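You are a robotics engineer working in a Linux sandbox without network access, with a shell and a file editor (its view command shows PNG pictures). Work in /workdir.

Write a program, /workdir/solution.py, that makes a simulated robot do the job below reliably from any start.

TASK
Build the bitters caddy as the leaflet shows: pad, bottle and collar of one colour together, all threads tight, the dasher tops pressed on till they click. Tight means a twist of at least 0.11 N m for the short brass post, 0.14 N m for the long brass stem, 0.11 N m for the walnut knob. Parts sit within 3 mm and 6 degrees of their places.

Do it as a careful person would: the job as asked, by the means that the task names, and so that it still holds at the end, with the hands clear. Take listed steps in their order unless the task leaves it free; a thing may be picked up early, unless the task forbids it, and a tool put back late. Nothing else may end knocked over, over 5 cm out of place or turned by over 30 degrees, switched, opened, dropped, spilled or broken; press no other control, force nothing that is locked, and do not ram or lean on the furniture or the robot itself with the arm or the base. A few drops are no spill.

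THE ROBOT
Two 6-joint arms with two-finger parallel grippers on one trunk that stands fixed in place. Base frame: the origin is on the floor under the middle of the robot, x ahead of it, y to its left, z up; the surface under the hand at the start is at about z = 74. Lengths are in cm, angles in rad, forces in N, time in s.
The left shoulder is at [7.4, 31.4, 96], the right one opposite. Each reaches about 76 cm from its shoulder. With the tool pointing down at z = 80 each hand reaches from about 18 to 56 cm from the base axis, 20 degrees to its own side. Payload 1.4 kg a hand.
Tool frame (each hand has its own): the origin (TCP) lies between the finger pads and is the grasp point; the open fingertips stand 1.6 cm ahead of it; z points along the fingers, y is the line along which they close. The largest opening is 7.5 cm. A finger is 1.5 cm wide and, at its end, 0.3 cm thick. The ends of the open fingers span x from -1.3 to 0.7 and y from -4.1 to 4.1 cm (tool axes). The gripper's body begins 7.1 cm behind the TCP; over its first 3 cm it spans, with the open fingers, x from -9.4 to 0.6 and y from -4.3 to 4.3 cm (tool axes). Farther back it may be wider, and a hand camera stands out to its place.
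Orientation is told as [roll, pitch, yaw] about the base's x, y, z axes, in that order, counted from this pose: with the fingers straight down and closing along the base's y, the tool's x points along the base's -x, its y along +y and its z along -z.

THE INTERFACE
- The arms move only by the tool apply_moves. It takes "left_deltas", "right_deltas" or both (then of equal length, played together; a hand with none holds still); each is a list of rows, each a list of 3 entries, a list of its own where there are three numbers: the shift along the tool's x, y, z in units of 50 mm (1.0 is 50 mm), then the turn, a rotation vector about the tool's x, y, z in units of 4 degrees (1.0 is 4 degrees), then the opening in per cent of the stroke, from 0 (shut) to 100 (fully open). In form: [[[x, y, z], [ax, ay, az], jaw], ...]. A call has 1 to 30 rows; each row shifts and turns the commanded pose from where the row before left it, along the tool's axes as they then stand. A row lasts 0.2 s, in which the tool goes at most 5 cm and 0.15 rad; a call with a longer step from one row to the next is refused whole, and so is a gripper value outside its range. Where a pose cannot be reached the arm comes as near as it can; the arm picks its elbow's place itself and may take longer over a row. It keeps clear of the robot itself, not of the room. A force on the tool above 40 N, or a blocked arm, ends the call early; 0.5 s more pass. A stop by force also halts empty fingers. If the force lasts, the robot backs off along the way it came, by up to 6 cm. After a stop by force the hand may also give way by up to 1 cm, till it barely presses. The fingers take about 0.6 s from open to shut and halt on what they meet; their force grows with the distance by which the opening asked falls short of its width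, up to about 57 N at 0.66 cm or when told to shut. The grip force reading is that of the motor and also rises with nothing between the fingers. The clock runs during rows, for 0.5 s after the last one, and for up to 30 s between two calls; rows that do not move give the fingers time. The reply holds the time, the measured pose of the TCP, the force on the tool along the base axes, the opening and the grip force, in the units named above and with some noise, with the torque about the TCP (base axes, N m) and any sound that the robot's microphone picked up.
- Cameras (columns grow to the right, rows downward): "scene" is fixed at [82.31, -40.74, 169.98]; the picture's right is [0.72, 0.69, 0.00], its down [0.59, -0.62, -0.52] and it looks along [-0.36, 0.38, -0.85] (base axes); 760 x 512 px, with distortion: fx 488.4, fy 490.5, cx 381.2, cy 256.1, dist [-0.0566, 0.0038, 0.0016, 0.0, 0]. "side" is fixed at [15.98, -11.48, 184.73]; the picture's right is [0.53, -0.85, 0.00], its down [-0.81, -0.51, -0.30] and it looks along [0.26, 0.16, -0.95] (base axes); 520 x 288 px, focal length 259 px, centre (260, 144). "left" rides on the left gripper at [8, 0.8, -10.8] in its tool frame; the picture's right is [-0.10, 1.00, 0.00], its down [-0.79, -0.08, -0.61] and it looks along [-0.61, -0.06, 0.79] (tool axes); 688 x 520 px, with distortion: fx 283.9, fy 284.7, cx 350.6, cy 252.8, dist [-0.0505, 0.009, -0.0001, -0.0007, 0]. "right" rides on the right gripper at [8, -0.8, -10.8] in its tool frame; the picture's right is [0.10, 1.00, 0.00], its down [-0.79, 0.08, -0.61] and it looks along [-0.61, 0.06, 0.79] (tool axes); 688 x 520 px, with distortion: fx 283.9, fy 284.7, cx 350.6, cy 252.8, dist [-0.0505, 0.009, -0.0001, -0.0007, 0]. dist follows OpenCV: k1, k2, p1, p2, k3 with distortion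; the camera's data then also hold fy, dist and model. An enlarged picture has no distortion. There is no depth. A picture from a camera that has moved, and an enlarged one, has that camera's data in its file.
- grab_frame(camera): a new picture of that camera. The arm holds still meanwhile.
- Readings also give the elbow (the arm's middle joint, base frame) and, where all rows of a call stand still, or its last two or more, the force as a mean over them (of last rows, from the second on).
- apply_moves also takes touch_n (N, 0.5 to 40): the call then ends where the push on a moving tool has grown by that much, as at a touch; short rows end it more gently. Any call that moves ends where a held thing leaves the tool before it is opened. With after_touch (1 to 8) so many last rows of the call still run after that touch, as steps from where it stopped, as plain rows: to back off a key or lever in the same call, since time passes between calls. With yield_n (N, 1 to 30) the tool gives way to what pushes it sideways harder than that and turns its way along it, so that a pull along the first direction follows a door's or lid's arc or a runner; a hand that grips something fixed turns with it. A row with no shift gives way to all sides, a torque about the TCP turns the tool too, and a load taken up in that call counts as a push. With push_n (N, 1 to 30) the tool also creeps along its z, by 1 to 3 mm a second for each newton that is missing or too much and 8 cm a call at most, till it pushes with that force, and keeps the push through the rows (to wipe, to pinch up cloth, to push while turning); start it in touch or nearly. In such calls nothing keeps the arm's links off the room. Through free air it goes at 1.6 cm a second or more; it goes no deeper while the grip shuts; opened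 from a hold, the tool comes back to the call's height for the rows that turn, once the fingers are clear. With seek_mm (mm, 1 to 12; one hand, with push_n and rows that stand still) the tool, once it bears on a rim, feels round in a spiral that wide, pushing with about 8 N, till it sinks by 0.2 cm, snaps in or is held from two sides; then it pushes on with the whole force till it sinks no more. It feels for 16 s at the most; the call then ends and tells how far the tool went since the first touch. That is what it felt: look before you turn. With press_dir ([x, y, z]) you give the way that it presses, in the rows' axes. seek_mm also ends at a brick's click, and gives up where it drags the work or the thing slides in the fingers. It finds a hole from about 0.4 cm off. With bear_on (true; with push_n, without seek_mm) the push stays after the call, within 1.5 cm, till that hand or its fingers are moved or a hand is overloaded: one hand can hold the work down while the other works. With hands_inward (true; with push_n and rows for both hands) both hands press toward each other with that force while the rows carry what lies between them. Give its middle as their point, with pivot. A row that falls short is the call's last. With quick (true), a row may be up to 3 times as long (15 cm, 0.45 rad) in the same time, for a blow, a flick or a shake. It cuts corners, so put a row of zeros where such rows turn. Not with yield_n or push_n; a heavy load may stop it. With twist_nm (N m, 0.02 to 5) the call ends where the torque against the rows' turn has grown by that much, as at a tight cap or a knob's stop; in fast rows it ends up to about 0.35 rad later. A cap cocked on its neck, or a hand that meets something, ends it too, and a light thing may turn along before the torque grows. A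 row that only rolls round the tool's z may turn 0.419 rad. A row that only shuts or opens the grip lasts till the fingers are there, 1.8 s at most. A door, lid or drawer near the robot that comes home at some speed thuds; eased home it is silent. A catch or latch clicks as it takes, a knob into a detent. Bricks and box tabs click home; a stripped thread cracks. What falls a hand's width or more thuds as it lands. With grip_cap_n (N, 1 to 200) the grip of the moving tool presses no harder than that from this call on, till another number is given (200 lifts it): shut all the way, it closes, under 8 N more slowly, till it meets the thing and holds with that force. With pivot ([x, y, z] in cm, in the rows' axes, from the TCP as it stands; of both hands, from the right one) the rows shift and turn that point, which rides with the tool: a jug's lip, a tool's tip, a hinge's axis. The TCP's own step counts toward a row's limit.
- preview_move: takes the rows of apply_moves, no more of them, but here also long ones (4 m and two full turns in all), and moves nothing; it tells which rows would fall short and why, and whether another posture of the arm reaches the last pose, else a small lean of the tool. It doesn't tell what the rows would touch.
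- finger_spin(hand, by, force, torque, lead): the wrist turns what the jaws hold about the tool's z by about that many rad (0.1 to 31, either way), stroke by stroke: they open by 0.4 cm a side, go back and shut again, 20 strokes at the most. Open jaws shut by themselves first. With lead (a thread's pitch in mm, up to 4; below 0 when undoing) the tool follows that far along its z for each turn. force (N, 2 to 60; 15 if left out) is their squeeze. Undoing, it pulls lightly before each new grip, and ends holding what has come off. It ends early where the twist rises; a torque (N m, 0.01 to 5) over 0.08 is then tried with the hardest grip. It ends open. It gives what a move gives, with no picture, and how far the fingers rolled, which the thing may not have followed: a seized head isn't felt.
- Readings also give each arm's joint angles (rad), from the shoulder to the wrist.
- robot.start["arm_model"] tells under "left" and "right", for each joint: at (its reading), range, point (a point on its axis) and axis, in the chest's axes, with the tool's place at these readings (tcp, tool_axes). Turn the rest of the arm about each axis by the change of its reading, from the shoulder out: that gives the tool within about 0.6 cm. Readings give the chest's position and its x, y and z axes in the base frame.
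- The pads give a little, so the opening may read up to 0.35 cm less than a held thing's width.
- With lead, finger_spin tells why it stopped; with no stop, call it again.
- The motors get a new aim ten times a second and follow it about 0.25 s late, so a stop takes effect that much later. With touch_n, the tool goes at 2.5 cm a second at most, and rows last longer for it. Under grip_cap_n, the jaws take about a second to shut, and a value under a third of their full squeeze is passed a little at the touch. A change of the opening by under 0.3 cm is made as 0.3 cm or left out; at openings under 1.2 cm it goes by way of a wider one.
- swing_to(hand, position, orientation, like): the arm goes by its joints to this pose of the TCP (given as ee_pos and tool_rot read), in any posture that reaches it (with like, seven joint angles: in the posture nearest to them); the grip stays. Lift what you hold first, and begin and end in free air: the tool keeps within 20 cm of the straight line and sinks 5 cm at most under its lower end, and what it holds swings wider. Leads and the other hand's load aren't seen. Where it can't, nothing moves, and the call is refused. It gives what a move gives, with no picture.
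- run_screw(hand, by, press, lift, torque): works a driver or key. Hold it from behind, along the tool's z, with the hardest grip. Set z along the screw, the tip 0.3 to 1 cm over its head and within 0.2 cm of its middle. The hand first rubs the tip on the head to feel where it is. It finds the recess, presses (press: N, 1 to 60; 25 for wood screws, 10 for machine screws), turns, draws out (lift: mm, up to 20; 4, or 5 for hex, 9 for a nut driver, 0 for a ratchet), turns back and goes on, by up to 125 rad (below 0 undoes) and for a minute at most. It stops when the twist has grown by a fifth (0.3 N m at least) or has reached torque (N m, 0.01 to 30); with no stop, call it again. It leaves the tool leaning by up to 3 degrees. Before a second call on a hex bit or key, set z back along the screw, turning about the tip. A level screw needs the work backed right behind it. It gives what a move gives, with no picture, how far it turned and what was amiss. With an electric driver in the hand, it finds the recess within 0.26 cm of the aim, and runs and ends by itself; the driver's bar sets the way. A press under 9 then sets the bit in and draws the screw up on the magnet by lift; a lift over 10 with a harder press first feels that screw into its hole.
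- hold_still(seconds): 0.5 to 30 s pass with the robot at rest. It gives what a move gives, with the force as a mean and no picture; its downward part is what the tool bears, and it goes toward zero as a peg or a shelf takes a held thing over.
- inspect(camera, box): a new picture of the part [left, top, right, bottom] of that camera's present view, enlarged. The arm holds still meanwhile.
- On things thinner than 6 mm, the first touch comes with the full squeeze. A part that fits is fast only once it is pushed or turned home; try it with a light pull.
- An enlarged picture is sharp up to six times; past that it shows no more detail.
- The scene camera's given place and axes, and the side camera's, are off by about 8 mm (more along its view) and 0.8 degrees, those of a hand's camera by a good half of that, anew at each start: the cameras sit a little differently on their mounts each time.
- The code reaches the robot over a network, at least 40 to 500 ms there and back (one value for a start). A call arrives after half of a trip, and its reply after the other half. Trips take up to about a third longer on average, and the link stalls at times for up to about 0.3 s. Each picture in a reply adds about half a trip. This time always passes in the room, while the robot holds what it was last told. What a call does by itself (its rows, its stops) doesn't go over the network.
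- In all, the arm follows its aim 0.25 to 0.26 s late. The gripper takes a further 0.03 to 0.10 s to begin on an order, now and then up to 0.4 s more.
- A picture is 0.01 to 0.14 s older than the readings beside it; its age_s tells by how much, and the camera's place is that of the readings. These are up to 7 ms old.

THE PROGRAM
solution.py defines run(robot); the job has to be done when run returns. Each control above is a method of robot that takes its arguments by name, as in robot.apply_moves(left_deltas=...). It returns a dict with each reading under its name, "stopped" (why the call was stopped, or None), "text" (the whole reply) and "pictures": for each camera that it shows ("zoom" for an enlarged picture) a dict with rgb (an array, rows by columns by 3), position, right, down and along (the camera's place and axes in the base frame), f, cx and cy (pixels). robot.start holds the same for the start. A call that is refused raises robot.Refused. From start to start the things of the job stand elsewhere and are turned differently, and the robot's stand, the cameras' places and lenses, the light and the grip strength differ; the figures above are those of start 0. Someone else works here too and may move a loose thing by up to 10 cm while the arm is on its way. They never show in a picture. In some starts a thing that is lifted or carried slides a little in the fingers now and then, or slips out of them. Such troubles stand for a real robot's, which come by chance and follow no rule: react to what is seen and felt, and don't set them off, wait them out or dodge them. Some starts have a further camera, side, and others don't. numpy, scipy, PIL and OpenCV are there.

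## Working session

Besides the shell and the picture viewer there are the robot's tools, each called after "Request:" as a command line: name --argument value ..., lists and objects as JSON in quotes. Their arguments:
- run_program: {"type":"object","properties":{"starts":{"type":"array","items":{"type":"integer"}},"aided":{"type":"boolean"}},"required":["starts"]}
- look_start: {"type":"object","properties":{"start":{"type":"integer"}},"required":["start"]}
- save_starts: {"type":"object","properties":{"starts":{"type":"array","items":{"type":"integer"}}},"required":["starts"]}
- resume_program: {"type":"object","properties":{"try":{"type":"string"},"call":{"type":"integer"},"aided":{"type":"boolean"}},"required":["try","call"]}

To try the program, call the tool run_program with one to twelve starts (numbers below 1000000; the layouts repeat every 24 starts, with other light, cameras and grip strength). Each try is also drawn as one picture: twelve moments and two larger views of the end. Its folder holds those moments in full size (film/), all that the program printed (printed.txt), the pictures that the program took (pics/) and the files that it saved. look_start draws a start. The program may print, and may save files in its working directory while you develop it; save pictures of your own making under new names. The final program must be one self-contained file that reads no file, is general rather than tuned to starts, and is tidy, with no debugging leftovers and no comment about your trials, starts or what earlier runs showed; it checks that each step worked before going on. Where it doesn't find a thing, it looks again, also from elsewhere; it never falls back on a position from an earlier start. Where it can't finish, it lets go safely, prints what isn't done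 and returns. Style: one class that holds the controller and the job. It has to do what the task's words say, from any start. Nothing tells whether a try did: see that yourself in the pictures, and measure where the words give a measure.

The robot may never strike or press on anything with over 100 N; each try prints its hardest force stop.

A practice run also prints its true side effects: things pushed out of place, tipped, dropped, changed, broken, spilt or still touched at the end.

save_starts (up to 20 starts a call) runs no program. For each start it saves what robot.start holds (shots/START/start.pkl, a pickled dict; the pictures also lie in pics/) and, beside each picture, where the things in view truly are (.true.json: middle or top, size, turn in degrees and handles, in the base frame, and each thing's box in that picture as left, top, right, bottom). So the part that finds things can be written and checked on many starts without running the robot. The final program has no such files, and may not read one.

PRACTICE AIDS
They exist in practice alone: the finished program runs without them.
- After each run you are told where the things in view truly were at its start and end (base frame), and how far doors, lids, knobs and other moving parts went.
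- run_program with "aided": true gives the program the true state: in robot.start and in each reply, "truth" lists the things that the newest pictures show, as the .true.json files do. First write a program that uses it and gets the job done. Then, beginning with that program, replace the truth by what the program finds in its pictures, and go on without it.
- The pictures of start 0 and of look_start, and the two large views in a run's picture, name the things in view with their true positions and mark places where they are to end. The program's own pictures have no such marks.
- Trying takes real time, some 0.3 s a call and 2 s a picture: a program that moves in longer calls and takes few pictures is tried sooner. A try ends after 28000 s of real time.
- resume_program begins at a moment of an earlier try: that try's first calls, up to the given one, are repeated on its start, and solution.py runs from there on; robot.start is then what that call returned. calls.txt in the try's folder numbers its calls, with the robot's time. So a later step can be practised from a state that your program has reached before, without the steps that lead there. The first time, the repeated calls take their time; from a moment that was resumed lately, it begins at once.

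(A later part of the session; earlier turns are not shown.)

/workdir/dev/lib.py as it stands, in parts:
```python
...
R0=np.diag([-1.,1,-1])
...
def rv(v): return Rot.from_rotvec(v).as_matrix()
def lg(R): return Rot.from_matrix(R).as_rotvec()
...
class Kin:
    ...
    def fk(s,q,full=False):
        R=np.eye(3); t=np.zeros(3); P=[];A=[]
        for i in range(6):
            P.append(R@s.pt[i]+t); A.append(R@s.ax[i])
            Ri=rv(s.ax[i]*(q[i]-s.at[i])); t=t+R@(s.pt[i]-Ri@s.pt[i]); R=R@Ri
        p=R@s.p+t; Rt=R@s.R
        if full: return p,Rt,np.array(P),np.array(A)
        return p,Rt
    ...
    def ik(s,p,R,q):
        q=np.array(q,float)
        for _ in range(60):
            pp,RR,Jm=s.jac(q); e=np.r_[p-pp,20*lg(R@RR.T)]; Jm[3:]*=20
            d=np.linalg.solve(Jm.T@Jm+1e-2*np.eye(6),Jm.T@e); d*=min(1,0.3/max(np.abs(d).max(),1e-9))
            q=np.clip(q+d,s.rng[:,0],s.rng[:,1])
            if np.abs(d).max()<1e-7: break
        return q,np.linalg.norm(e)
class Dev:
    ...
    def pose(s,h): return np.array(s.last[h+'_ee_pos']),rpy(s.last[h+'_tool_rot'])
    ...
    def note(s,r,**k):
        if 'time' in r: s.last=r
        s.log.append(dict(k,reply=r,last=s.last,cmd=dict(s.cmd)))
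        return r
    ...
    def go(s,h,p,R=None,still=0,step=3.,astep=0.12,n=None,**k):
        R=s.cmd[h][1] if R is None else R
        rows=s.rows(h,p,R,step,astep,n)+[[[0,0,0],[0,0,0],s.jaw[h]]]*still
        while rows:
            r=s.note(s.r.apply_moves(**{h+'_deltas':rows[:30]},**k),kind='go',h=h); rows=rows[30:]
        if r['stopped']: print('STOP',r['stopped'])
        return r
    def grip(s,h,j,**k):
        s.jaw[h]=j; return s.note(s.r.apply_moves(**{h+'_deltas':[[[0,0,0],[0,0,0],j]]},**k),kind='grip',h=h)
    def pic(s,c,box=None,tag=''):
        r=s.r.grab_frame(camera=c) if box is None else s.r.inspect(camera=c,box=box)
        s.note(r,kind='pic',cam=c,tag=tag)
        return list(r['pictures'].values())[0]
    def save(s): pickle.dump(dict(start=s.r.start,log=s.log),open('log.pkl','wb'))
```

Request:
run_program --starts '[10]' --aided true

```text
start 10: the program ran to its end; ended at 85 s after 49 calls; force stops 0; side effects: none; picture: runs/006_start10/film.png
truly, at the start (base frame, cm): marble caddy base middle [45.3, 10.0, 75.4], turned -147.0 degrees; walnut gallery plate middle [58.3, -26.1, 75.4], turned -90.0 degrees; orange bitters bottle middle [61.3, 38.3, 79.9], turned -90.0 degrees; orange neck collar middle [50.6, 44.4, 75.0], turned 18.0 degrees; red bitters bottle middle [61.3, 50.7, 79.9], turned -90.0 degrees; red neck collar middle [52.8, 32.1, 75.0], turned -90.0 degrees; green bitters bottle middle [61.3, 32.1, 79.9], turned -90.0 degrees; green neck collar middle [52.8, 50.7, 75.0], turned -90.0 degrees; blue bitters bottle middle [61.3, 44.5, 79.9], turned -90.0 degrees; blue neck collar middle [52.8, 38.3, 75.0], turned -90.0 degrees; short brass post middle [56.8, -38.1, 77.6], turned -90.0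 degrees; long brass stem middle [62.3, -38.1, 78.4], turned -90.0 degrees; walnut knob middle [46.3, -38.6, 75.8], turned -90.0 degrees; steel dasher top middle [45.3, 44.5, 76.0], turned -90.0 degrees; steel dasher top middle [45.3, 35.2, 76.0], turned -90.0 degrees; steel dasher top middle [44.9, -28.4, 76.0], turned -116.0 degrees
truly, at the end (base frame, cm): marble caddy base middle [45.3, 10.0, 75.4], turned -147.0 degrees; walnut gallery plate middle [58.3, -26.1, 75.4], turned -90.0 degrees; orange bitters bottle middle [61.3, 38.3, 79.9], turned -90.0 degrees; orange neck collar middle [50.6, 44.4, 75.0], turned 18.0 degrees; red bitters bottle middle [61.3, 50.7, 79.9], turned -90.0 degrees; red neck collar middle [52.8, 32.1, 75.0], turned -90.0 degrees; green bitters bottle middle [61.3, 32.1, 79.9], turned -90.0 degrees; green neck collar middle [52.8, 50.7, 75.0], turned -90.0 degrees; blue bitters bottle middle [61.3, 44.5, 79.9], turned -90.0 degrees; blue neck collar middle [52.8, 38.3, 75.0], turned -90.0 degrees; short brass post middle [56.8, -38.1, 77.6], turned -90.0 degrees; long brass stem middle [62.3, -38.1, 78.4], turned -90.0 degrees; walnut knob middle [46.3, -38.6, 75.8], turned -90.0 degrees; steel dasher top middle [45.3, 44.5, 76.0], turned -90.0 degrees; steel dasher top middle [45.3, 35.2, 76.0], turned -90.0 degrees; steel dasher top middle [44.9, -28.4, 76.0], turned -116.0 degrees
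-0.1] [-9. 13. -9.] [-5. -3.  8. 11. -4.  5.] [-2.4, -3.4, 0.3]
tiny [-2.4 -4.2  0. ] [-9. 13. -9.] [-5. -3.  6. 11. -4.  5.] [-1.8, -2.0, -0.6]
tiny [-2.4 -4.1  0. ] [-9. 13. -9.] [-5. -3.  6. 11. -4.  5.] [-1.6, -2.5, -0.4]
tiny [-2.3 -4.   0. ] [-9. 13. -9.] [-5. -3.  6. 11. -4.  5.] [-1.3, -3.6, -1.0]
[3, 0, 0] [-0.7 -1.9 -4.8] [-11.  15.   5.] [-3. 18. -6.  7. -4. -7.] [3.7, 2.9, -0.4]
  still [-0.8 -1.9 -4.8] [-12.  16.   4.] [-3. 18. -6.  7. -4. -7.] [4.5, 4.2, -1.2]
[-3, 0, 0] [-2.3  1.6  1.4] [ 9. -4. -2.] [  6. -12.  11.  -9.  -4.   8.] [-6.4, -5.7, -0.1]
  still [-2.2  1.6  1.6] [ 9. -4. -2.] [  4. -12.  11.  -9.  -4.   8.] [-3.7, -4.1, 0.0]
[0, 3, 0] [-2.5  1.3 -3.8] [-9. 15. -2.] [  4.  19. -16.  14.  -4.   8.] [3.4, 5.5, -0.2]
  still [-2.3  1.  -3.8] [-11.  16.  -2.] [  4.  19. -16.  14.  -4.   6.] [4.1, 4.6, -0.4]
[0, -3, 0] [ 1.3 -1.4  1.7] [ 8. -3.  5.] [ -5. -10.   8.  -7.  -4.  -9.] [-4.2, -5.8, -0.5]
  still [ 1.5 -1.2  1.7] [ 9. -5.  5.] [ -5. -10.   8.  -7.  -4. -11.] [-4.4, -4.2, 0.1]
[0, 0, 3] [3.2 0.9 5.6] [12. -8.  5.] [ -5.  -8. -11.   7.  -4.  -9.] [1.0, -0.7, 2.1]
  still [3.1 0.8 5.5] [12. -8.  5.] [ -5.  -8. -11.   7.  -4.  -9.] [0.1, -0.9, 2.5]
[0, 0, -3] [-1.5 -3.7 -8.1] [-12.  15.   4.] [-5. 16. 10. -7. -4. -9.] [1.1, -0.3, -2.1]
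  still [-1.4 -3.5 -8.1] [-9. 15.  5.] [-5. 16. 10. -9. -4. -7.] [0.1, 0.3, -2.9]
[0, 0, 3] [2.  1.  8.8] [13. -7.  3.] [ -3. -15. -15.  16.  -4.  -6.] [0.4, -0.1, 1.3]
  still [2.  0.7 8. ] [10. -4.  3.] [ -3. -14. -15.  16.  -4.  -6.] [0.1, -0.4, 2.0]
[0, 0, 3] [2.7 1.9 7.7] [13. -7.  3.] [ -3. -10. -18.  12.  -4.  -6.] [0.3, -0.1, 1.7]
  still [2.6 1.8 7.6] [13. -7.  3.] [ -3. -10. -18.  14.  -4.  -6.] [-0.2, 0.3, 2.3]
('dither', 0, [3, 0, 0]) [-0.2 -1.4  1.7] [-1.  1. -2.] [-3. -3. -1.  7.  0.  1.] [2.1, 1.0, 0.0]
('dither', 0, [0, -3, 0]) [1.2 1.1 1. ] [ 6. -3.  0.] [-1. -1. -6. -0. -2.  1.] [2.5, 2.3, 2.2]
('dither', 0, [0, 0, 3]) [ 1.1 -1.4 -0.4] [-1.  4. -2.] [-6.  2. -2.  4. -2. -4.] [1.3, 1.2, 0.0]
('dither', 0, [0, 0, -3]) [ 0.4 -2.9 -1.5] [ 1.  5. -2.] [-6. -1.  6. -3. -4. -4.] [-2.8, -2.4, -0.9]
('dither', 1, [3, 0, 0]) [ 0.3 -0.6  0.3] [ 1.  5. -2.] [-3.  0. -4.  5. -4. -1.] [-2.3, -2.0, -0.4]
('dither', 1, [0, -3, 0]) [0.6 0.7 1.5] [1. 4. 1.] [ -1.   2. -11.   9.  -4.  -4.] [1.7, 2.4, 0.4]
('dither', 1, [0, 0, 3]) [-1.5 -1.4 -1.7] [1. 5. 1.] [-1. -1.  8. -3. -4. -2.] [-0.1, -0.6, -0.4]
('dither', 1, [0, 0, -3]) [ 0.9 -0.8 -0.8] [2. 6. 5.] [-5.  5. -6.  5. -5. -9.] [1.1, -0.4, 0.3]
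```

```bash
cd /workdir; head -14 runs/006*/printed.txt
```

```text
swing [-2.7 -4.5 -0.2] [-10.  14.  -9.] [-5. -3.  8. 11. -4.  3.] [-2.0, -2.8, 0.0]
zero [-2.6 -4.5 -0.2] [-10.  14.  -9.] [-5. -3.  8. 11. -4.  5.] [-2.7, -2.5, -0.2]
zero [-2.5 -4.4 -0.2] [-9. 13. -9.] [-5. -3.  8. 11. -4.  5.] [-2.0, -2.6, -0.3]
zero [-2.5 -4.4 -0.1] [-9. 13. -9.] [-5. -3.  8. 11. -4.  5.] [-2.9, -3.2, -0.7]
zero [-2.5 -4.3 -0.1] [-9. 13. -9.] [-5. -3.  8. 11. -4.  5.] [-2.6, -3.3, -0.3]
tiny [-2.4 -4.2 -0.1] [-9. 13. -9.] [-5. -3.  8. 11. -4.  5.] [-2.4, -3.4, 0.3]
tiny [-2.4 -4.2  0. ] [-9. 13. -9.] [-5. -3.  6. 11. -4.  5.] [-1.8, -2.0, -0.6]
tiny [-2.4 -4.1  0. ] [-9. 13. -9.] [-5. -3.  6. 11. -4.  5.] [-1.6, -2.5, -0.4]
tiny [-2.3 -4.   0. ] [-9. 13. -9.] [-5. -3.  6. 11. -4.  5.] [-1.3, -3.6, -1.0]
[3, 0, 0] [-0.7 -1.9 -4.8] [-11.  15.   5.] [-3. 18. -6.  7. -4. -7.] [3.7, 2.9, -0.4]
  still [-0.8 -1.9 -4.8] [-12.  16.   4.] [-3. 18. -6.  7. -4. -7.] [4.5, 4.2, -1.2]
[-3, 0, 0] [-2.3  1.6  1.4] [ 9. -4. -2.] [  6. -12.  11.  -9.  -4.   8.] [-6.4, -5.7, -0.1]
  still [-2.2  1.6  1.6] [ 9. -4. -2.] [  4. -12.  11.  -9.  -4.   8.] [-3.7, -4.1, 0.0]
[0, 3, 0] [-2.5  1.3 -3.8] [-9. 15. -2.] [  4.  19. -16.  14.  -4.   8.] [3.4, 5.5, -0.2]
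```

```bash
cd /workdir; cat >> dev/lib.py <<'EOF'
def tool(az,lean=0.,spin=0.):
    """tool orientation: heading az, leaning outward, spun about own z"""
    return rv([0,0,az])@rv([0,-lean,0])@R0@rv([0,0,-spin])
def project(pic,X):
    X=np.atleast_2d(X)-pic['position']; x=X@pic['right']; y=X@pic['down']; z=X@pic['along']
    x=x/z;y=y/z
    if 'dist' in pic:
        k1,k2,p1,p2,k3=pic['dist']; r=x*x+y*y; g=1+k1*r+k2*r*r+k3*r**3
        x,y=x*g+2*p1*x*y+p2*(r+2*x*x),y*g+p1*(r+2*y*y)+2*p2*x*y
    return np.c_[pic['f']*x+pic['cx'],pic.get('fy',pic['f'])*y+pic['cy']]
def truth(robot,name):
    return [t for t in robot.start['truth'] if name in t['name']]
EOF
cat > solution.py <<'EOF'
import sys; sys.path.insert(0,'/workdir/dev')
from lib import *
def run(robot):
    d=Dev(robot)
    print(robot.start['truth'][:2])
    B=np.array([43.,4,76])
    d.go('right',[36,-3,90],tool(0.7)); d.go('right',[40,1,80],tool(0.7,0.1)); d.pic('right'); d.pic('right',[200,120,500,350])
    d.go('left',[30,22,90],tool(-0.3));d.go('left',[30,22,84],tool(-1.5,0.4)); d.pic('left')
    p=d.pic('scene'); u=project(p,d.pose('right')[0]+[0,0,4])[0]; d.pic('scene',[int(u[0]-65),int(u[1]-45),int(u[0]+65),int(u[1]+45)])
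    d.grip('right',25); d.pic('right'); d.pic('right',[270,170,430,290]); d.pic('left')
    d.grip('right',0); d.pic('right'); d.pic('right',[270,170,430,290]); d.grip('right',100)
    d.go('left',[30,30,92],tool(0))
    d.go('right',[40,1,90],tool(0.7)); d.go('right',[50,-44,86],tool(-0.3,0.3)); d.pic('right'); d.pic('right',[250,130,450,330])
    d.go('left',[54,36,88],tool(0.1,0.4)); d.pic('left'); d.pic('left',[250,130,450,330])
    d.save()
EOF
```

```text
(no output)
```

Request:
run_program --starts '[9]' --aided true

```text
start 9: the program ran to its end; ended at 27 s after 25 calls; force stops 0; side effects: none; picture: runs/007_start9/film.png
truly, at the start (base frame, cm): marble caddy base middle [42.9, 3.6, 75.4], turned 70.0 degrees; walnut gallery plate middle [49.3, -31.7, 75.4], turned -8.0 degrees; orange bitters bottle middle [61.3, 33.3, 79.9], turned -90.0 degrees; orange neck collar middle [52.8, 39.5, 75.0], turned -90.0 degrees; red bitters bottle middle [61.3, 45.7, 79.9], turned -90.0 degrees; red neck collar middle [55.1, 27.1, 75.0], turned 179.0 degrees; green bitters bottle middle [61.3, 27.1, 79.9], turned -90.0 degrees; green neck collar middle [54.7, 44.9, 75.0], turned 96.0 degrees; blue bitters bottle middle [61.3, 39.5, 79.9], turned -90.0 degrees; blue neck collar middle [52.8, 33.3, 75.0], turned -90.0 degrees; short brass post middle [51.5, -43.2, 75.4], turned 136.0 degrees; long brass stem middle [62.3, -43.1, 78.4], turned -90.0 degrees; walnut knob middle [46.3, -43.6, 75.8], turned -90.0 degrees; steel dasher top middle [44.2, 42.7, 76.0], turned 49.0 degrees; steel dasher top middle [45.3, 30.2, 76.0], turned -90.0 degrees; steel dasher top middle [35.1, -31.0, 75.5], turned 110.0 degrees
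truly, at the end (base frame, cm): marble caddy base middle [42.9, 3.6, 75.4], turned 70.0 degrees; walnut gallery plate middle [49.3, -31.7, 75.4], turned -8.0 degrees; orange bitters bottle middle [61.3, 33.3, 79.9], turned -90.0 degrees; orange neck collar middle [52.8, 39.5, 75.0], turned -90.0 degrees; red bitters bottle middle [61.3, 45.7, 79.9], turned -90.0 degrees; red neck collar middle [55.1, 27.1, 75.0], turned 179.0 degrees; green bitters bottle middle [61.3, 27.1, 79.9], turned -90.0 degrees; green neck collar middle [54.7, 44.9, 75.0], turned 96.0 degrees; blue bitters bottle middle [61.3, 39.5, 79.9], turned -90.0 degrees; blue neck collar middle [52.8, 33.3, 75.0], turned -90.0 degrees; short brass post middle [51.5, -43.2, 75.4], turned 136.0 degrees; long brass stem middle [62.3, -43.1, 78.4], turned -90.0 degrees; walnut knob middle [46.3, -43.6, 75.8], turned -90.0 degrees; steel dasher top middle [44.2, 42.7, 76.0], turned 49.0 degrees; steel dasher top middle [45.3, 30.2, 76.0], turned -90.0 degrees; steel dasher top middle [35.1, -31.0, 75.5], turned 110.0 degrees
[{'name': 'marble caddy base', 'centre': [42.9, 3.6, 75.4], 'size': [15.0, 15.0, 2.8], 'yaw': 70.0, 'tilt': 0, 'foot_top_z': [74.0, 76.8]}, {'name': 'walnut gallery plate', 'centre': [49.3, -31.7, 75.4], 'size': [14.0, 14.0, 1.8], 'yaw': -8.0, 'tilt': 0, 'foot_top_z': [74.5, 76.3]}]
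```

```bash
cd /workdir; cat > dev/sheet.py <<'EOF'
import sys,glob
from PIL import Image, ImageDraw
def sheet(files,out='/workdir/tmp/a.png',cols=3,w=560):
    ims=[Image.open(f).convert('RGB') if isinstance(f,str) else Image.fromarray(f) for f in files]
    h=int(w*0.756); W=Image.new('RGB',(w*cols,h*((len(ims)+cols-1)//cols)))
    for j,(im,f) in enumerate(zip(ims,files)):
        s=min(w/im.width,h/im.height); im=im.resize((int(im.width*s),int(im.height*s)),Image.LANCZOS)
        if isinstance(f,str): ImageDraw.Draw(im).text((3,3),f.split('/')[-1][:-4],fill=(255,255,0))
        W.paste(im,((j%cols)*w,(j//cols)*h))
    W.save(out)
if __name__=='__main__':
    run=sorted(glob.glob(f'/workdir/runs/{int(sys.argv[1]):03d}_*'))[0]
    fs=[]
    for a in sys.argv[4:]:
        lo,_,hi=a.partition('-')
        for n in range(int(lo),int(hi or lo)+1): fs+=sorted(glob.glob(f'{run}/pics/{n:03d}_*.png'))
    sheet(fs,cols=int(sys.argv[2]),w=int(sys.argv[3]))
EOF
python3 dev/sheet.py 7 3 600 1-13; ls runs
```

```text
003_start1
004_start10
005_start10
006_start10
007_start9
```

View /workdir/tmp/a.png

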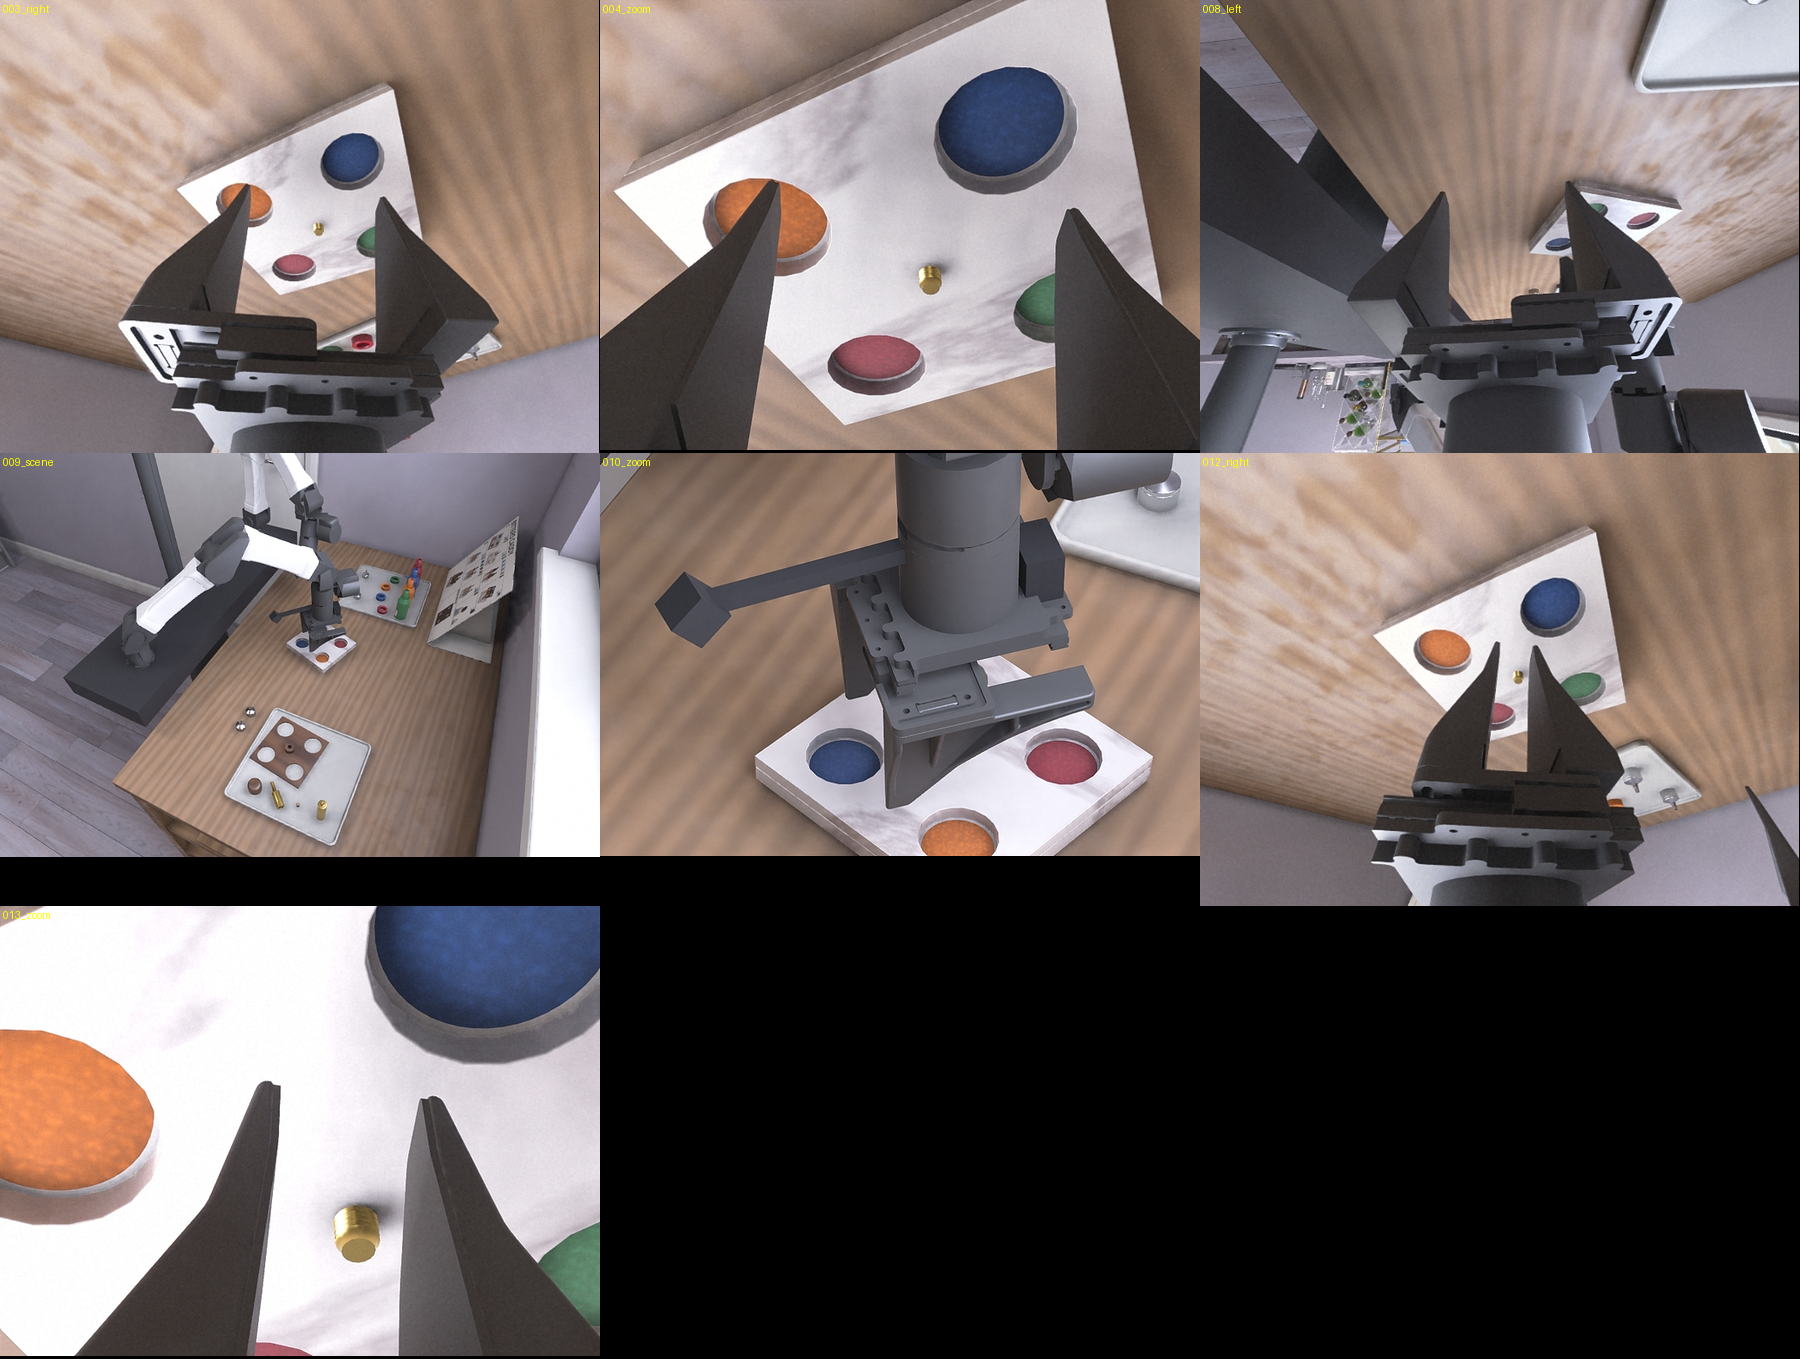

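```bash
cd /workdir; python3 dev/sheet.py 7 2 688 21-25
```

```text
(no output)
```

View /workdir/tmp/a.png

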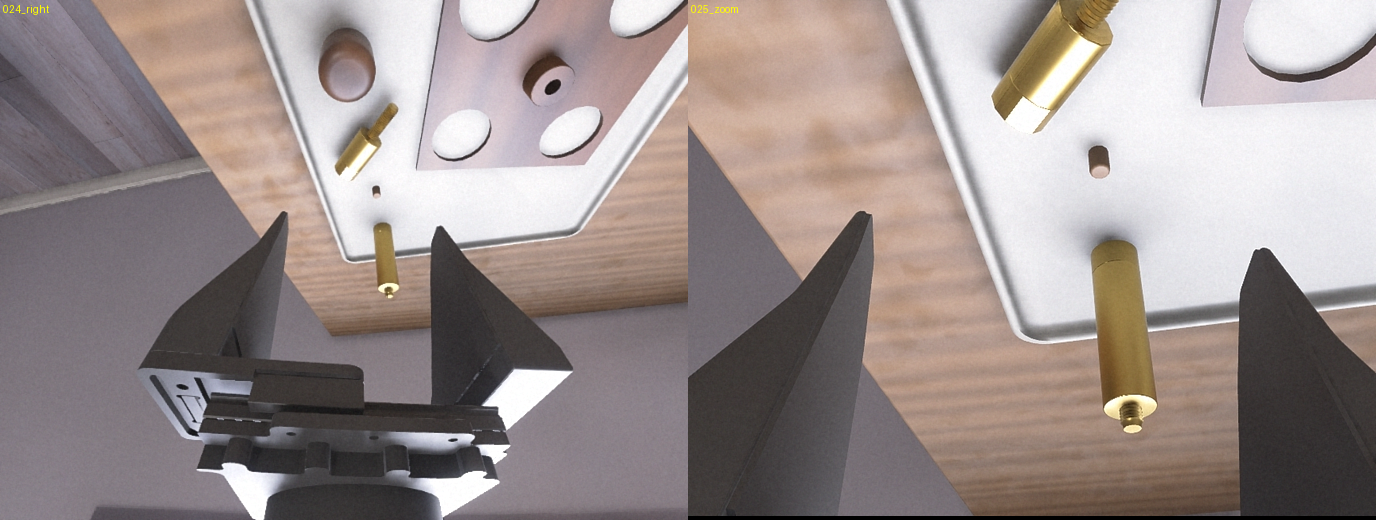

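```bash
cd /workdir; cat > solution.py <<'EOF'
import sys; sys.path.insert(0,'/workdir/dev')
from lib import *
def run(robot):
    d=Dev(robot); rng=np.random.default_rng(1)
    B=np.array(truth(robot,'base')[0]['centre']); B[2]=76
    d.go('right',[25,-35,96],tool(0))
    for h,sg in (('left',1),('right',-1)):
        k=d.k[h]; S=np.array([6,30*sg]); az0=np.arctan2(B[1]-S[1],B[0]-S[0]); n=0
        home=d.cmd[h]
        d.go(h,[28,18*sg,96],tool(az0))
        while n<26:
            R=tool(az0+rng.uniform(-1.5,1.5),rng.uniform(-.25,.7))@rv([rng.uniform(-.3,.3),0,0])
            v=R@np.array([-np.sin(a:=rng.uniform(.15,.55)),rng.uniform(-.15,.15),np.cos(a)])
            C=B-v*rng.uniform(20,34); p=C-R@[8,0,-10.8]
            if p[2]<84 or p[0]<27 or C[0]<22 or p[1]*sg<-10 or p[1]*sg>24: continue
            q,e=k.ik(p,R,d.q(h))
            if e>.01 or (np.minimum(q-k.rng[:,0],k.rng[:,1]-q)<.1).any(): continue
            p0,Rc=d.cmd[h]; q0=k.ik(p0,Rc,d.q(h))[0]; N=int(np.abs(q-q0).max()/.08)+1
            path=[k.fk(q0+(q-q0)*(i+1)/N) for i in range(N)]
            if min(x[0][2] for x in path)<82: continue
            rows=[]
            for x in path: rows+=d.rows(h,*x,step=4.5,astep=.14)
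            while rows: r=d.note(robot.apply_moves(**{h+'_deltas':rows[:30]})); rows=rows[30:]
            if r['stopped']: print(r['stopped'])
            d.pic(h,tag='cal'); n+=1
        d.go(h,[28,18*sg,96],tool(az0)); d.go(h,[25,40*sg,96],tool(0))
    d.save()
EOF
```

```text
(no output)
```

Request:
run_program --starts '[9,0,7,11]' --aided true

```text
start 9: the program ran to its end; ended at 248 s after 114 calls; force stops 0; side effects: none; picture: runs/008_start9/film.png
truly, at the start (base frame, cm): marble caddy base middle [42.9, 3.6, 75.4], turned 70.0 degrees; walnut gallery plate middle [49.3, -31.7, 75.4], turned -8.0 degrees; orange bitters bottle middle [61.3, 33.3, 79.9], turned -90.0 degrees; orange neck collar middle [52.8, 39.5, 75.0], turned -90.0 degrees; red bitters bottle middle [61.3, 45.7, 79.9], turned -90.0 degrees; red neck collar middle [55.1, 27.1, 75.0], turned 179.0 degrees; green bitters bottle middle [61.3, 27.1, 79.9], turned -90.0 degrees; green neck collar middle [54.7, 44.9, 75.0], turned 96.0 degrees; blue bitters bottle middle [61.3, 39.5, 79.9], turned -90.0 degrees; blue neck collar middle [52.8, 33.3, 75.0], turned -90.0 degrees; short brass post middle [51.5, -43.2, 75.4], turned 136.0 degrees; long brass stem middle [62.3, -43.1, 78.4], turned -90.0 degrees; walnut knob middle [46.3, -43.6, 75.8], turned -90.0 degrees; steel dasher top middle [44.2, 42.7, 76.0], turned 49.0 degrees; steel dasher top middle [45.3, 30.2, 76.0], turned -90.0 degrees; steel dasher top middle [35.1, -31.0, 75.5], turned 110.0 degrees
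truly, at the end (base frame, cm): marble caddy base middle [42.9, 3.6, 75.4], turned 70.0 degrees; walnut gallery plate middle [49.3, -31.7, 75.4], turned -8.0 degrees; orange bitters bottle middle [61.3, 33.3, 79.9], turned -90.0 degrees; orange neck collar middle [52.8, 39.5, 75.0], turned -90.0 degrees; red bitters bottle middle [61.3, 45.7, 79.9], turned -90.0 degrees; red neck collar middle [55.1, 27.1, 75.0], turned 179.0 degrees; green bitters bottle middle [61.3, 27.1, 79.9], turned -90.0 degrees; green neck collar middle [54.7, 44.9, 75.0], turned 96.0 degrees; blue bitters bottle middle [61.3, 39.5, 79.9], turned -90.0 degrees; blue neck collar middle [52.8, 33.3, 75.0], turned -90.0 degrees; short brass post middle [51.5, -43.2, 75.4], turned 136.0 degrees; long brass stem middle [62.3, -43.1, 78.4], turned -90.0 degrees; walnut knob middle [46.3, -43.6, 75.8], turned -90.0 degrees; steel dasher top middle [44.2, 42.7, 76.0], turned 49.0 degrees; steel dasher top middle [45.3, 30.2, 76.0], turned -90.0 degrees; steel dasher top middle [35.1, -31.0, 75.5], turned 110.0 degrees

start 0: the program ran to its end; ended at 285 s after 115 calls; force stops 0; side effects: none; picture: runs/008_start0/film.png
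truly, at the start (base frame, cm): marble caddy base middle [43.2, 9.0, 75.4], turned 157.0 degrees; walnut gallery plate middle [58.6, -26.2, 75.4], turned -87.0 degrees; orange bitters bottle middle [61.3, 38.3, 79.9], turned -90.0 degrees; orange neck collar middle [46.7, 47.4, 75.0], turned -41.0 degrees; red bitters bottle middle [61.3, 50.7, 79.9], turned -90.0 degrees; red neck collar middle [56.3, 30.8, 75.0], turned 93.0 degrees; green bitters bottle middle [61.3, 32.1, 79.9], turned -90.0 degrees; green neck collar middle [52.8, 50.7, 75.0], turned -90.0 degrees; blue bitters bottle middle [61.3, 44.5, 79.9], turned -90.0 degrees; blue neck collar middle [50.6, 36.5, 75.0], turned 147.0 degrees; short brass post middle [57.7, -38.2, 77.6], turned -87.0 degrees; long brass stem middle [63.2, -37.9, 78.4], turned -87.0 degrees; walnut knob middle [47.2, -39.3, 75.8], turned -87.0 degrees; steel dasher top middle [27.2, 38.8, 75.5], turned 37.0 degrees; steel dasher top middle [45.3, 35.2, 76.0], turned -90.0 degrees; steel dasher top middle [35.4, -24.6, 75.5], turned 101.0 degrees
truly, at the end (base frame, cm): marble caddy base middle [43.2, 9.0, 75.4], turned 157.0 degrees; walnut gallery plate middle [58.6, -26.2, 75.4], turned -87.0 degrees; orange bitters bottle middle [61.3, 38.3, 79.9], turned -90.0 degrees; orange neck collar middle [46.7, 47.4, 75.0], turned -41.0 degrees; red bitters bottle middle [61.3, 50.7, 79.9], turned -90.0 degrees; red neck collar middle [56.3, 30.8, 75.0], turned 93.0 degrees; green bitters bottle middle [61.3, 32.1, 79.9], turned -90.0 degrees; green neck collar middle [52.8, 50.7, 75.0], turned -90.0 degrees; blue bitters bottle middle [61.3, 44.5, 79.9], turned -90.0 degrees; blue neck collar middle [50.6, 36.5, 75.0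], turned 147.0 degrees; short brass post middle [57.7, -38.2, 77.6], turned -87.0 degrees; long brass stem middle [63.2, -37.9, 78.4], turned -87.0 degrees; walnut knob middle [47.2, -39.3, 75.8], turned -87.0 degrees; steel dasher top middle [27.2, 38.8, 75.5], turned 37.0 degrees; steel dasher top middle [45.3, 35.2, 76.0], turned -90.0 degrees; steel dasher top middle [35.4, -24.6, 75.5], turned 101.0 degrees

start 7: the program ran to its end; ended at 264 s after 115 calls; force stops 0; side effects: none; picture: runs/008_start7/film.png
truly, at the start (base frame, cm): marble caddy base middle [42.6, 7.0, 75.4], turned 53.0 degrees; walnut gallery plate middle [58.3, -26.1, 75.4], turned -90.0 degrees; orange bitters bottle middle [61.3, 38.3, 79.9], turned -90.0 degrees; orange neck collar middle [52.8, 44.5, 75.0], turned -90.0 degrees; red bitters bottle middle [61.3, 50.7, 79.9], turned -90.0 degrees; red neck collar middle [48.7, 30.6, 75.0], turned 44.0 degrees; green bitters bottle middle [61.3, 32.1, 79.9], turned -90.0 degrees; green neck collar middle [49.9, 50.2, 75.0], turned -165.0 degrees; blue bitters bottle middle [59.4, 44.8, 79.9], turned 22.0 degrees; blue neck collar middle [55.9, 35.0, 75.0], turned 106.0 degrees; short brass post middle [52.5, -37.9, 75.4], turned -179.0 degrees; long brass stem middle [62.3, -38.1, 78.4], turned -90.0 degrees; walnut knob middle [46.3, -38.6, 75.8], turned -90.0 degrees; steel dasher top middle [43.0, 49.2, 76.0], turned 67.0 degrees; steel dasher top middle [45.3, 35.2, 76.0], turned -90.0 degrees; steel dasher top middle [45.8, -21.6, 76.0], turned -90.0 degrees
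truly, at the end (base frame, cm): marble caddy base middle [42.6, 7.0, 75.4], turned 53.0 degrees; walnut gallery plate middle [58.3, -26.1, 75.4], turned -90.0 degrees; orange bitters bottle middle [61.3, 38.3, 79.9], turned -90.0 degrees; orange neck collar middle [52.8, 44.5, 75.0], turned -90.0 degrees; red bitters bottle middle [61.3, 50.7, 79.9], turned -90.0 degrees; red neck collar middle [48.7, 30.6, 75.0], turned 44.0 degrees; green bitters bottle middle [61.3, 32.1, 79.9], turned -90.0 degrees; green neck collar middle [49.9, 50.2, 75.0], turned -165.0 degrees; blue bitters bottle middle [59.4, 44.8, 79.9], turned 22.0 degrees; blue neck collar middle [55.9, 35.0, 75.0], turned 106.0 degrees; short brass post middle [52.5, -37.9, 75.4], turned -179.0 degrees; long brass stem middle [62.3, -38.1, 78.4], turned -90.0 degrees; walnut knob middle [46.3, -38.6, 75.8], turned -90.0 degrees; steel dasher top middle [43.0, 49.2, 76.0], turned 67.0 degrees; steel dasher top middle [45.3, 35.2, 76.0], turned -90.0 degrees; steel dasher top middle [45.8, -21.6, 76.0], turned -90.0 degrees

start 11: the program ran to its end; ended at 229 s after 114 calls; force stops 0; side effects: none; picture: runs/008_start11/film.png
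truly, at the start (base frame, cm): marble caddy base middle [43.9, 11.5, 75.4], turned -28.0 degrees; walnut gallery plate middle [58.3, -26.1, 75.4], turned -90.0 degrees; orange bitters bottle middle [61.3, 38.3, 79.9], turned -90.0 degrees; orange neck collar middle [47.9, 41.9, 75.0], turned 14.0 degrees; red bitters bottle middle [61.3, 50.7, 79.9], turned -90.0 degrees; red neck collar middle [50.4, 31.8, 75.0], turned -57.0 degrees; green bitters bottle middle [61.3, 32.1, 79.9], turned -90.0 degrees; green neck collar middle [52.8, 50.7, 75.0], turned -90.0 degrees; blue bitters bottle middle [61.3, 44.5, 79.9], turned -90.0 degrees; blue neck collar middle [52.8, 38.3, 75.0], turned -90.0 degrees; short brass post middle [56.8, -38.1, 77.6], turned -90.0 degrees; long brass stem middle [62.3, -38.1, 78.4], turned -90.0 degrees; walnut knob middle [46.3, -38.6, 75.8], turned -90.0 degrees; steel dasher top middle [43.9, 49.7, 76.0], turned 113.0 degrees; steel dasher top middle [45.3, 35.2, 76.0], turned -90.0 degrees; steel dasher top middle [44.3, -24.2, 76.0], turned 101.0 degrees
truly, at the end (base frame, cm): marble caddy base middle [43.9, 11.5, 75.4], turned -28.0 degrees; walnut gallery plate middle [58.3, -26.1, 75.4], turned -90.0 degrees; orange bitters bottle middle [61.3, 38.3, 79.9], turned -90.0 degrees; orange neck collar middle [47.9, 41.9, 75.0], turned 14.0 degrees; red bitters bottle middle [61.3, 50.7, 79.9], turned -90.0 degrees; red neck collar middle [50.4, 31.8, 75.0], turned -57.0 degrees; green bitters bottle middle [61.3, 32.1, 79.9], turned -90.0 degrees; green neck collar middle [52.8, 50.7, 75.0], turned -90.0 degrees; blue bitters bottle middle [61.3, 44.5, 79.9], turned -90.0 degrees; blue neck collar middle [52.8, 38.3, 75.0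], turned -90.0 degrees; short brass post middle [56.8, -38.1, 77.6], turned -90.0 degrees; long brass stem middle [62.3, -38.1, 78.4], turned -90.0 degrees; walnut knob middle [46.3, -38.6, 75.8], turned -90.0 degrees; steel dasher top middle [43.9, 49.7, 76.0], turned 113.0 degrees; steel dasher top middle [45.3, 35.2, 76.0], turned -90.0 degrees; steel dasher top middle [44.3, -24.2, 76.0], turned 101.0 degrees
```

```bash
ls /workdir/runs; du -sh /workdir/runs; df -h /workdir
```

```text
003_start1
004_start10
005_start10
006_start10
007_start9
008_start0
008_start11
008_start7
008_start9
417M	/workdir/runs
Filesystem      Size  Used Avail Use% Mounted on
/dev/vda        252G  1.9G   80G   3% /
```

```bash
cd /workdir; cat > dev/vis.py <<'EOF'
from lib import *
import cv2
from scipy.optimize import least_squares
def campose(pic): return np.array(pic['position'],float),Rot.from_matrix(np.c_[pic['right'],pic['down'],pic['along']]).as_matrix()
def proj(pic,C,Rc,X):
    Y=(np.atleast_2d(X)-C)@Rc; z=np.maximum(Y[:,2],.1); x=Y[:,0]/z;y=Y[:,1]/z
    if 'dist' in pic:
        k1,k2,p1,p2,k3=pic['dist']; r=np.minimum(x*x+y*y,4); g=1+k1*r+k2*r*r+k3*r**3
        x,y=x*g+2*p1*x*y+p2*(r+2*x*x),y*g+p1*(r+2*y*y)+2*p2*x*y
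    return np.c_[pic['f']*x+pic['cx'],pic.get('fy',pic['f'])*y+pic['cy']]
def rays(pic,uv):
    K=np.array([[pic['f'],0,pic['cx']],[0,pic.get('fy',pic['f']),pic['cy']],[0,0,1]])
    n=cv2.undistortPointsIter(np.array(uv,float).reshape(-1,1,2),K,np.array(pic.get('dist',np.zeros(5))),None,None,(3,30,1e-9)).reshape(-1,2)
    return np.c_[n,np.ones(len(n))]
def blobs(rgb):
    f=cv2.GaussianBlur(rgb,(0,0),1); hsv=cv2.cvtColor(f,cv2.COLOR_RGB2HSV).astype(int); H=hsv[...,0]*2;S=hsv[...,1];V=hsv[...,2]
    M=dict(blue=(H>200)&(H<240)&(S>110)&(V>40),green=(H>100)&(H<170)&(S>70)&(V>40),red=((H>330)|(H<4))&(S>110)&(V>50),orange=(H>12)&(H<36)&(S>155)&(V>90))
    out={}
    for c,m in M.items():
        n,l,st,ce=cv2.connectedComponentsWithStats(m.astype(np.uint8)); out[c]=[(ce[i],st[i,4]) for i in range(1,n) if st[i,4]>30]
    return out
def search(img,uv,nrm,reach):
    t=np.arange(-reach-1,reach+1.01,.5); P=uv[:,None]+t[None,:,None]*nrm[:,None]; tg=nrm[:,::-1]*[1,-1]
    S=sum(cv2.remap(img,(P[...,0]+o*tg[:,None,0]).astype(np.float32),(P[...,1]+o*tg[:,None,1]).astype(np.float32),cv2.INTER_LINEAR,borderMode=cv2.BORDER_REPLICATE) for o in(-1.5,0,1.5))/3
    G=np.linalg.norm(S[:,2:]-S[:,:-2],axis=2); t=t[1:-1]
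    pk=(G[:,1:-1]>=G[:,2:])&(G[:,1:-1]>=G[:,:-2]); W=G[:,1:-1]*pk*np.exp(-.5*(t[1:-1]/reach/.8)**2); i=W.argmax(1)+1; n=np.arange(len(uv))
    a,b,c=G[n,i-1],G[n,i],G[n,i+1]; off=t[i]+.25*np.clip((a-c)/np.minimum(a-2*b+c,-1e-6),-1,1)
    return off,b*(W.max(1)>0),S[n,np.minimum(i+5,S.shape[1]-1)],S[n,np.maximum(i-3,0)]
EOF
cat > tmp/cal1.py <<'EOF'
import sys; sys.path.insert(0,'/workdir/dev')
from vis import *
from sheet import sheet
import itertools
def model(a,r,C):
    X=[];N=[]
    s=np.linspace(-7,7,29)
    for k in range(4):
        Rk=rv([0,0,k*np.pi/2]); P=np.c_[np.full(29,7.5),s,0*s]@Rk.T; X.append(P); N.append(np.tile(Rk[:,0],(29,1)))
        t=np.arange(40)*np.pi/20; n=np.c_[np.cos(t),np.sin(t),0*t]; X.append(Rk@[a,a,0]+r*n); N.append(-n)
    return np.vstack(X),np.vstack(N)
out={};dbg=[];AR=[]
for st in (9,0,7,11):
    L=pickle.load(open(f'runs/008_start{st}/log.pkl','rb')); T=[t for t in L['start']['truth'] if 'base' in t['name']][0]
    B=np.array(T['centre']);B[2]=76; RB=rv([0,0,np.radians(T['yaw'])]); res=[]
    for e in L['log']:
        if e.get('tag')!='cal': continue
        h=e['cam']; pic=e['reply']['pictures'][h]; C0,Rc0=campose(pic); C=RB.T@(C0-B); Rc=RB.T@Rc0
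        bl=blobs(pic['rgb']); pads=dict(blue=(-1,1),green=(1,1),red=(1,-1),orange=(-1,-1))
        O=[];U=[]
        for c,v in pads.items():
            X=np.array([4.2*v[0],4.2*v[1],-.6]); u=proj(pic,C,Rc,X)[0]
            b=[x for x in bl[c] if np.linalg.norm(x[0]-u)<50 and x[1]>100]
            if b: O.append(X);U.append(max(b,key=lambda x:x[1])[0])
        if len(O)<3: print('few',st,len(O)); continue
        def pose(x): return C+x[:3],rv(x[3:6])@Rc
        x=least_squares(lambda x:np.r_[(proj(pic,*pose(x),np.array(O))-U).ravel()/3,x[:3]/1,x[3:]/.06],np.zeros(6)).x
        x=np.r_[x,4.2,2.15]; img=cv2.GaussianBlur(pic['rgb'].astype(np.float32),(0,0),.7)
        for it,reach in enumerate((8,6,4,3,2,2)):
            X,N=model(*x[6:],0); u=proj(pic,*pose(x),X); n=proj(pic,*pose(x),X+.02*np.cross(N,[0,0,1]))-u; n=n[:,::-1]*[1,-1]; n/=np.linalg.norm(n,axis=1)[:,None]
            n*=np.sign(((proj(pic,*pose(x),X+.02*N)-u)*n).sum(1))[:,None]
            off,g,o,i_=search(img,u,n,reach); ok=(g>10)&(u>3).all(1)&(u<[685,517]).all(1)&(i_.mean(1)>110)&((o.mean(1)>60)|(np.ptp(o,axis=1)>35)); tg=u+off[:,None]*n
            f=lambda x:np.r_[((proj(pic,*pose(x),model(*x[6:],0)[0])-tg)*n).sum(1)[ok],(x[6:]-[4.2,2.15])*(100 if it<3 or len(sys.argv)>1 else 1)]
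            s=least_squares(f,x,loss='cauchy',f_scale=max(.3,reach/6)); x=s.x
        inl=(np.abs(s.fun)<.5).sum()
        if inl>130:
            Cf,Rf=pose(x); res.append(dict(h=h,C=B+RB@Cf,R=RB@Rf,C0=C0,R0=Rc0,last=e['last'],inl=inl)); AR.append(x[6:])
        im=pic['rgb'].copy()
        for p in u[ok]: cv2.circle(im,tuple(np.round(p).astype(int)),1,(255,0,255),-1)
        cv2.putText(im,str(inl),(5,30),0,1,(255,255,0),2); dbg.append(im)
    out[st]=(L['start'],B,res); print(st,len(res))
    for r in res[::4]: print(r['h'],r['inl'],r['C']-r['C0'],np.degrees(lg(r['R']@r['R0'].T)),np.degrees(lg(r['R0'].T@r['R'])))
print(np.median(AR,0),np.std(AR,0))
for v in out.values(): v[0].pop('pictures')
pickle.dump(out,open('tmp/cal.pkl','wb')); sheet(dbg[:6])
EOF
python3 tmp/cal1.py
```

```text
few 9 2
few 9 2
few 9 2
few 9 2
few 9 2
few 9 2
few 9 0
few 9 0
few 9 0
few 9 1
few 9 0
few 9 1
few 9 0
few 9 2
few 9 1
few 9 0
9 36
left 211 [-0.806 -0.371  0.223] [ 4.695 -2.221 -1.904] [-3.29   1.334  4.242]
left 254 [-0.318 -0.078  0.85 ] [ 3.715 -2.418 -2.409] [-0.048  1.879  4.682]
left 247 [ 0.218 -0.43   1.766] [ 3.224 -2.222 -2.056] [ 3.459 -0.507  2.709]
left 268 [-0.216  0.109  1.154] [ 3.975 -3.031 -1.622] [1.244 1.521 4.875]
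left 244 [0.193 0.115 1.579] [ 3.651 -1.999 -1.4  ] [ 3.505 -0.743  2.539]
right 269 [ 0.913 -0.583 -0.496] [1.325 1.911 0.33 ] [-0.972  1.407  1.609]
right 257 [ 0.342 -1.233 -0.078] [-0.232  2.483  0.503] [ 2.41  -0.068 -0.812]
right 272 [ 0.996 -0.717 -0.413] [0.686 2.055 1.085] [-0.469  1.886  1.447]
right 271 [ 1.129 -0.784 -0.505] [0.441 2.383 0.62 ] [-0.292  2.008  1.463]
few 0 1
few 0 2
few 0 1
few 0 1
few 0 2
few 0 2
few 0 2
few 0 1
few 0 0
few 0 2
few 0 1
few 0 2
few 0 2
few 0 1
few 0 2
few 0 2
few 0 2
few 0 0
few 0 2
few 0 0
few 0 1
few 0 2
few 0 0
few 0 2
few 0 0
few 0 0
few 0 0
few 0 0
few 0 2
few 0 2
few 0 0
few 0 2
few 0 2
0 19
left 211 [-0.061 -0.004 -0.504] [ 5.835  2.659 -1.692] [0.486 3.234 5.769]
left 227 [ 0.334 -0.455 -0.113] [ 4.504  3.578 -2.087] [1.831 4.047 4.208]
left 257 [ 1.102 -0.008  0.461] [ 5.521  2.77  -1.366] [ 5.349 -3.378 -0.066]
right 214 [-1.512  0.172 -0.973] [ 1.668 -2.107 -0.168] [ 0.105 -1.937 -1.867]
right 237 [-0.701  1.08  -1.031] [ 1.896 -3.082 -0.536] [-2.349  1.979  1.987]
few 7 0
few 7 2
few 7 2
few 7 2
few 7 2
few 7 1
few 7 1
few 7 2
few 7 0
few 7 0
few 7 1
few 7 0
few 7 2
few 7 0
few 7 1
few 7 1
few 7 0
7 35
left 218 [ 0.391  0.776 -0.35 ] [ 2.693  1.741 -3.085] [ 0.879 -0.034  4.362]
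left 256 [ 0.882  0.352 -0.08 ] [ 1.692  1.354 -3.416] [ 2.556 -1.056  2.953]
left 247 [ 0.966 -0.029 -0.233] [ 2.447  1.436 -3.062] [ 1.617 -3.508  1.583]
left 266 [ 0.795  0.828 -0.19 ] [ 3.551  1.427 -2.838] [ 2.282 -1.046  4.05 ]
left 248 [ 1.041 -0.036 -0.23 ] [ 1.847  1.292 -3.095] [ 1.665 -3.091  1.528]
right 254 [ 0.533 -0.594 -0.187] [ 1.065  0.876 -0.704] [ 0.905 -0.076  1.254]
right 258 [ 0.598 -0.501 -0.223] [ 1.039  1.136 -0.725] [1.092 0.061 1.303]
right 244 [-0.241 -0.036 -0.349] [1.279 1.079 0.068] [-1.517 -0.141  0.695]
right 249 [ 0.176 -0.454 -0.955] [ 0.795  1.78  -0.566] [-1.343  0.363  1.479]
few 11 2
few 11 2
few 11 2
few 11 1
few 11 0
few 11 2
few 11 2
few 11 2
few 11 0
few 11 2
few 11 1
few 11 2
few 11 2
few 11 1
few 11 1
few 11 0
few 11 1
few 11 2
few 11 1
few 11 2
few 11 1
few 11 2
few 11 0
11 29
left 214 [ 0.292  0.586 -0.048] [-0.547  1.872 -2.517] [ 2.    -1.589  1.9  ]
left 218 [ 0.318  0.71  -0.176] [-0.413  2.056 -2.125] [ 1.966 -0.872  2.071]
left 254 [ 0.592  0.336 -0.848] [-0.595  2.784 -1.693] [-1.199 -3.078 -0.24 ]
left 264 [ 0.871  0.375 -0.279] [ 0.868  2.605 -2.356] [ 1.59  -3.129  0.879]
left 238 [ 0.474  0.899 -0.103] [ 0.664  2.934 -2.179] [ 2.239 -1.002  2.788]
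right 265 [ 0.092 -0.339  0.062] [-1.626  0.256 -0.559] [ 1.721 -0.167  0.174]
right 238 [ 0.191 -0.325 -0.059] [-1.719 -0.508 -0.441] [ 0.812 -1.039 -1.292]
right 272 [ 0.122 -0.055  0.168] [-1.87   0.174 -0.436] [ 1.424 -1.178 -0.552]
[4.098 2.052] [0.006 0.012]
```

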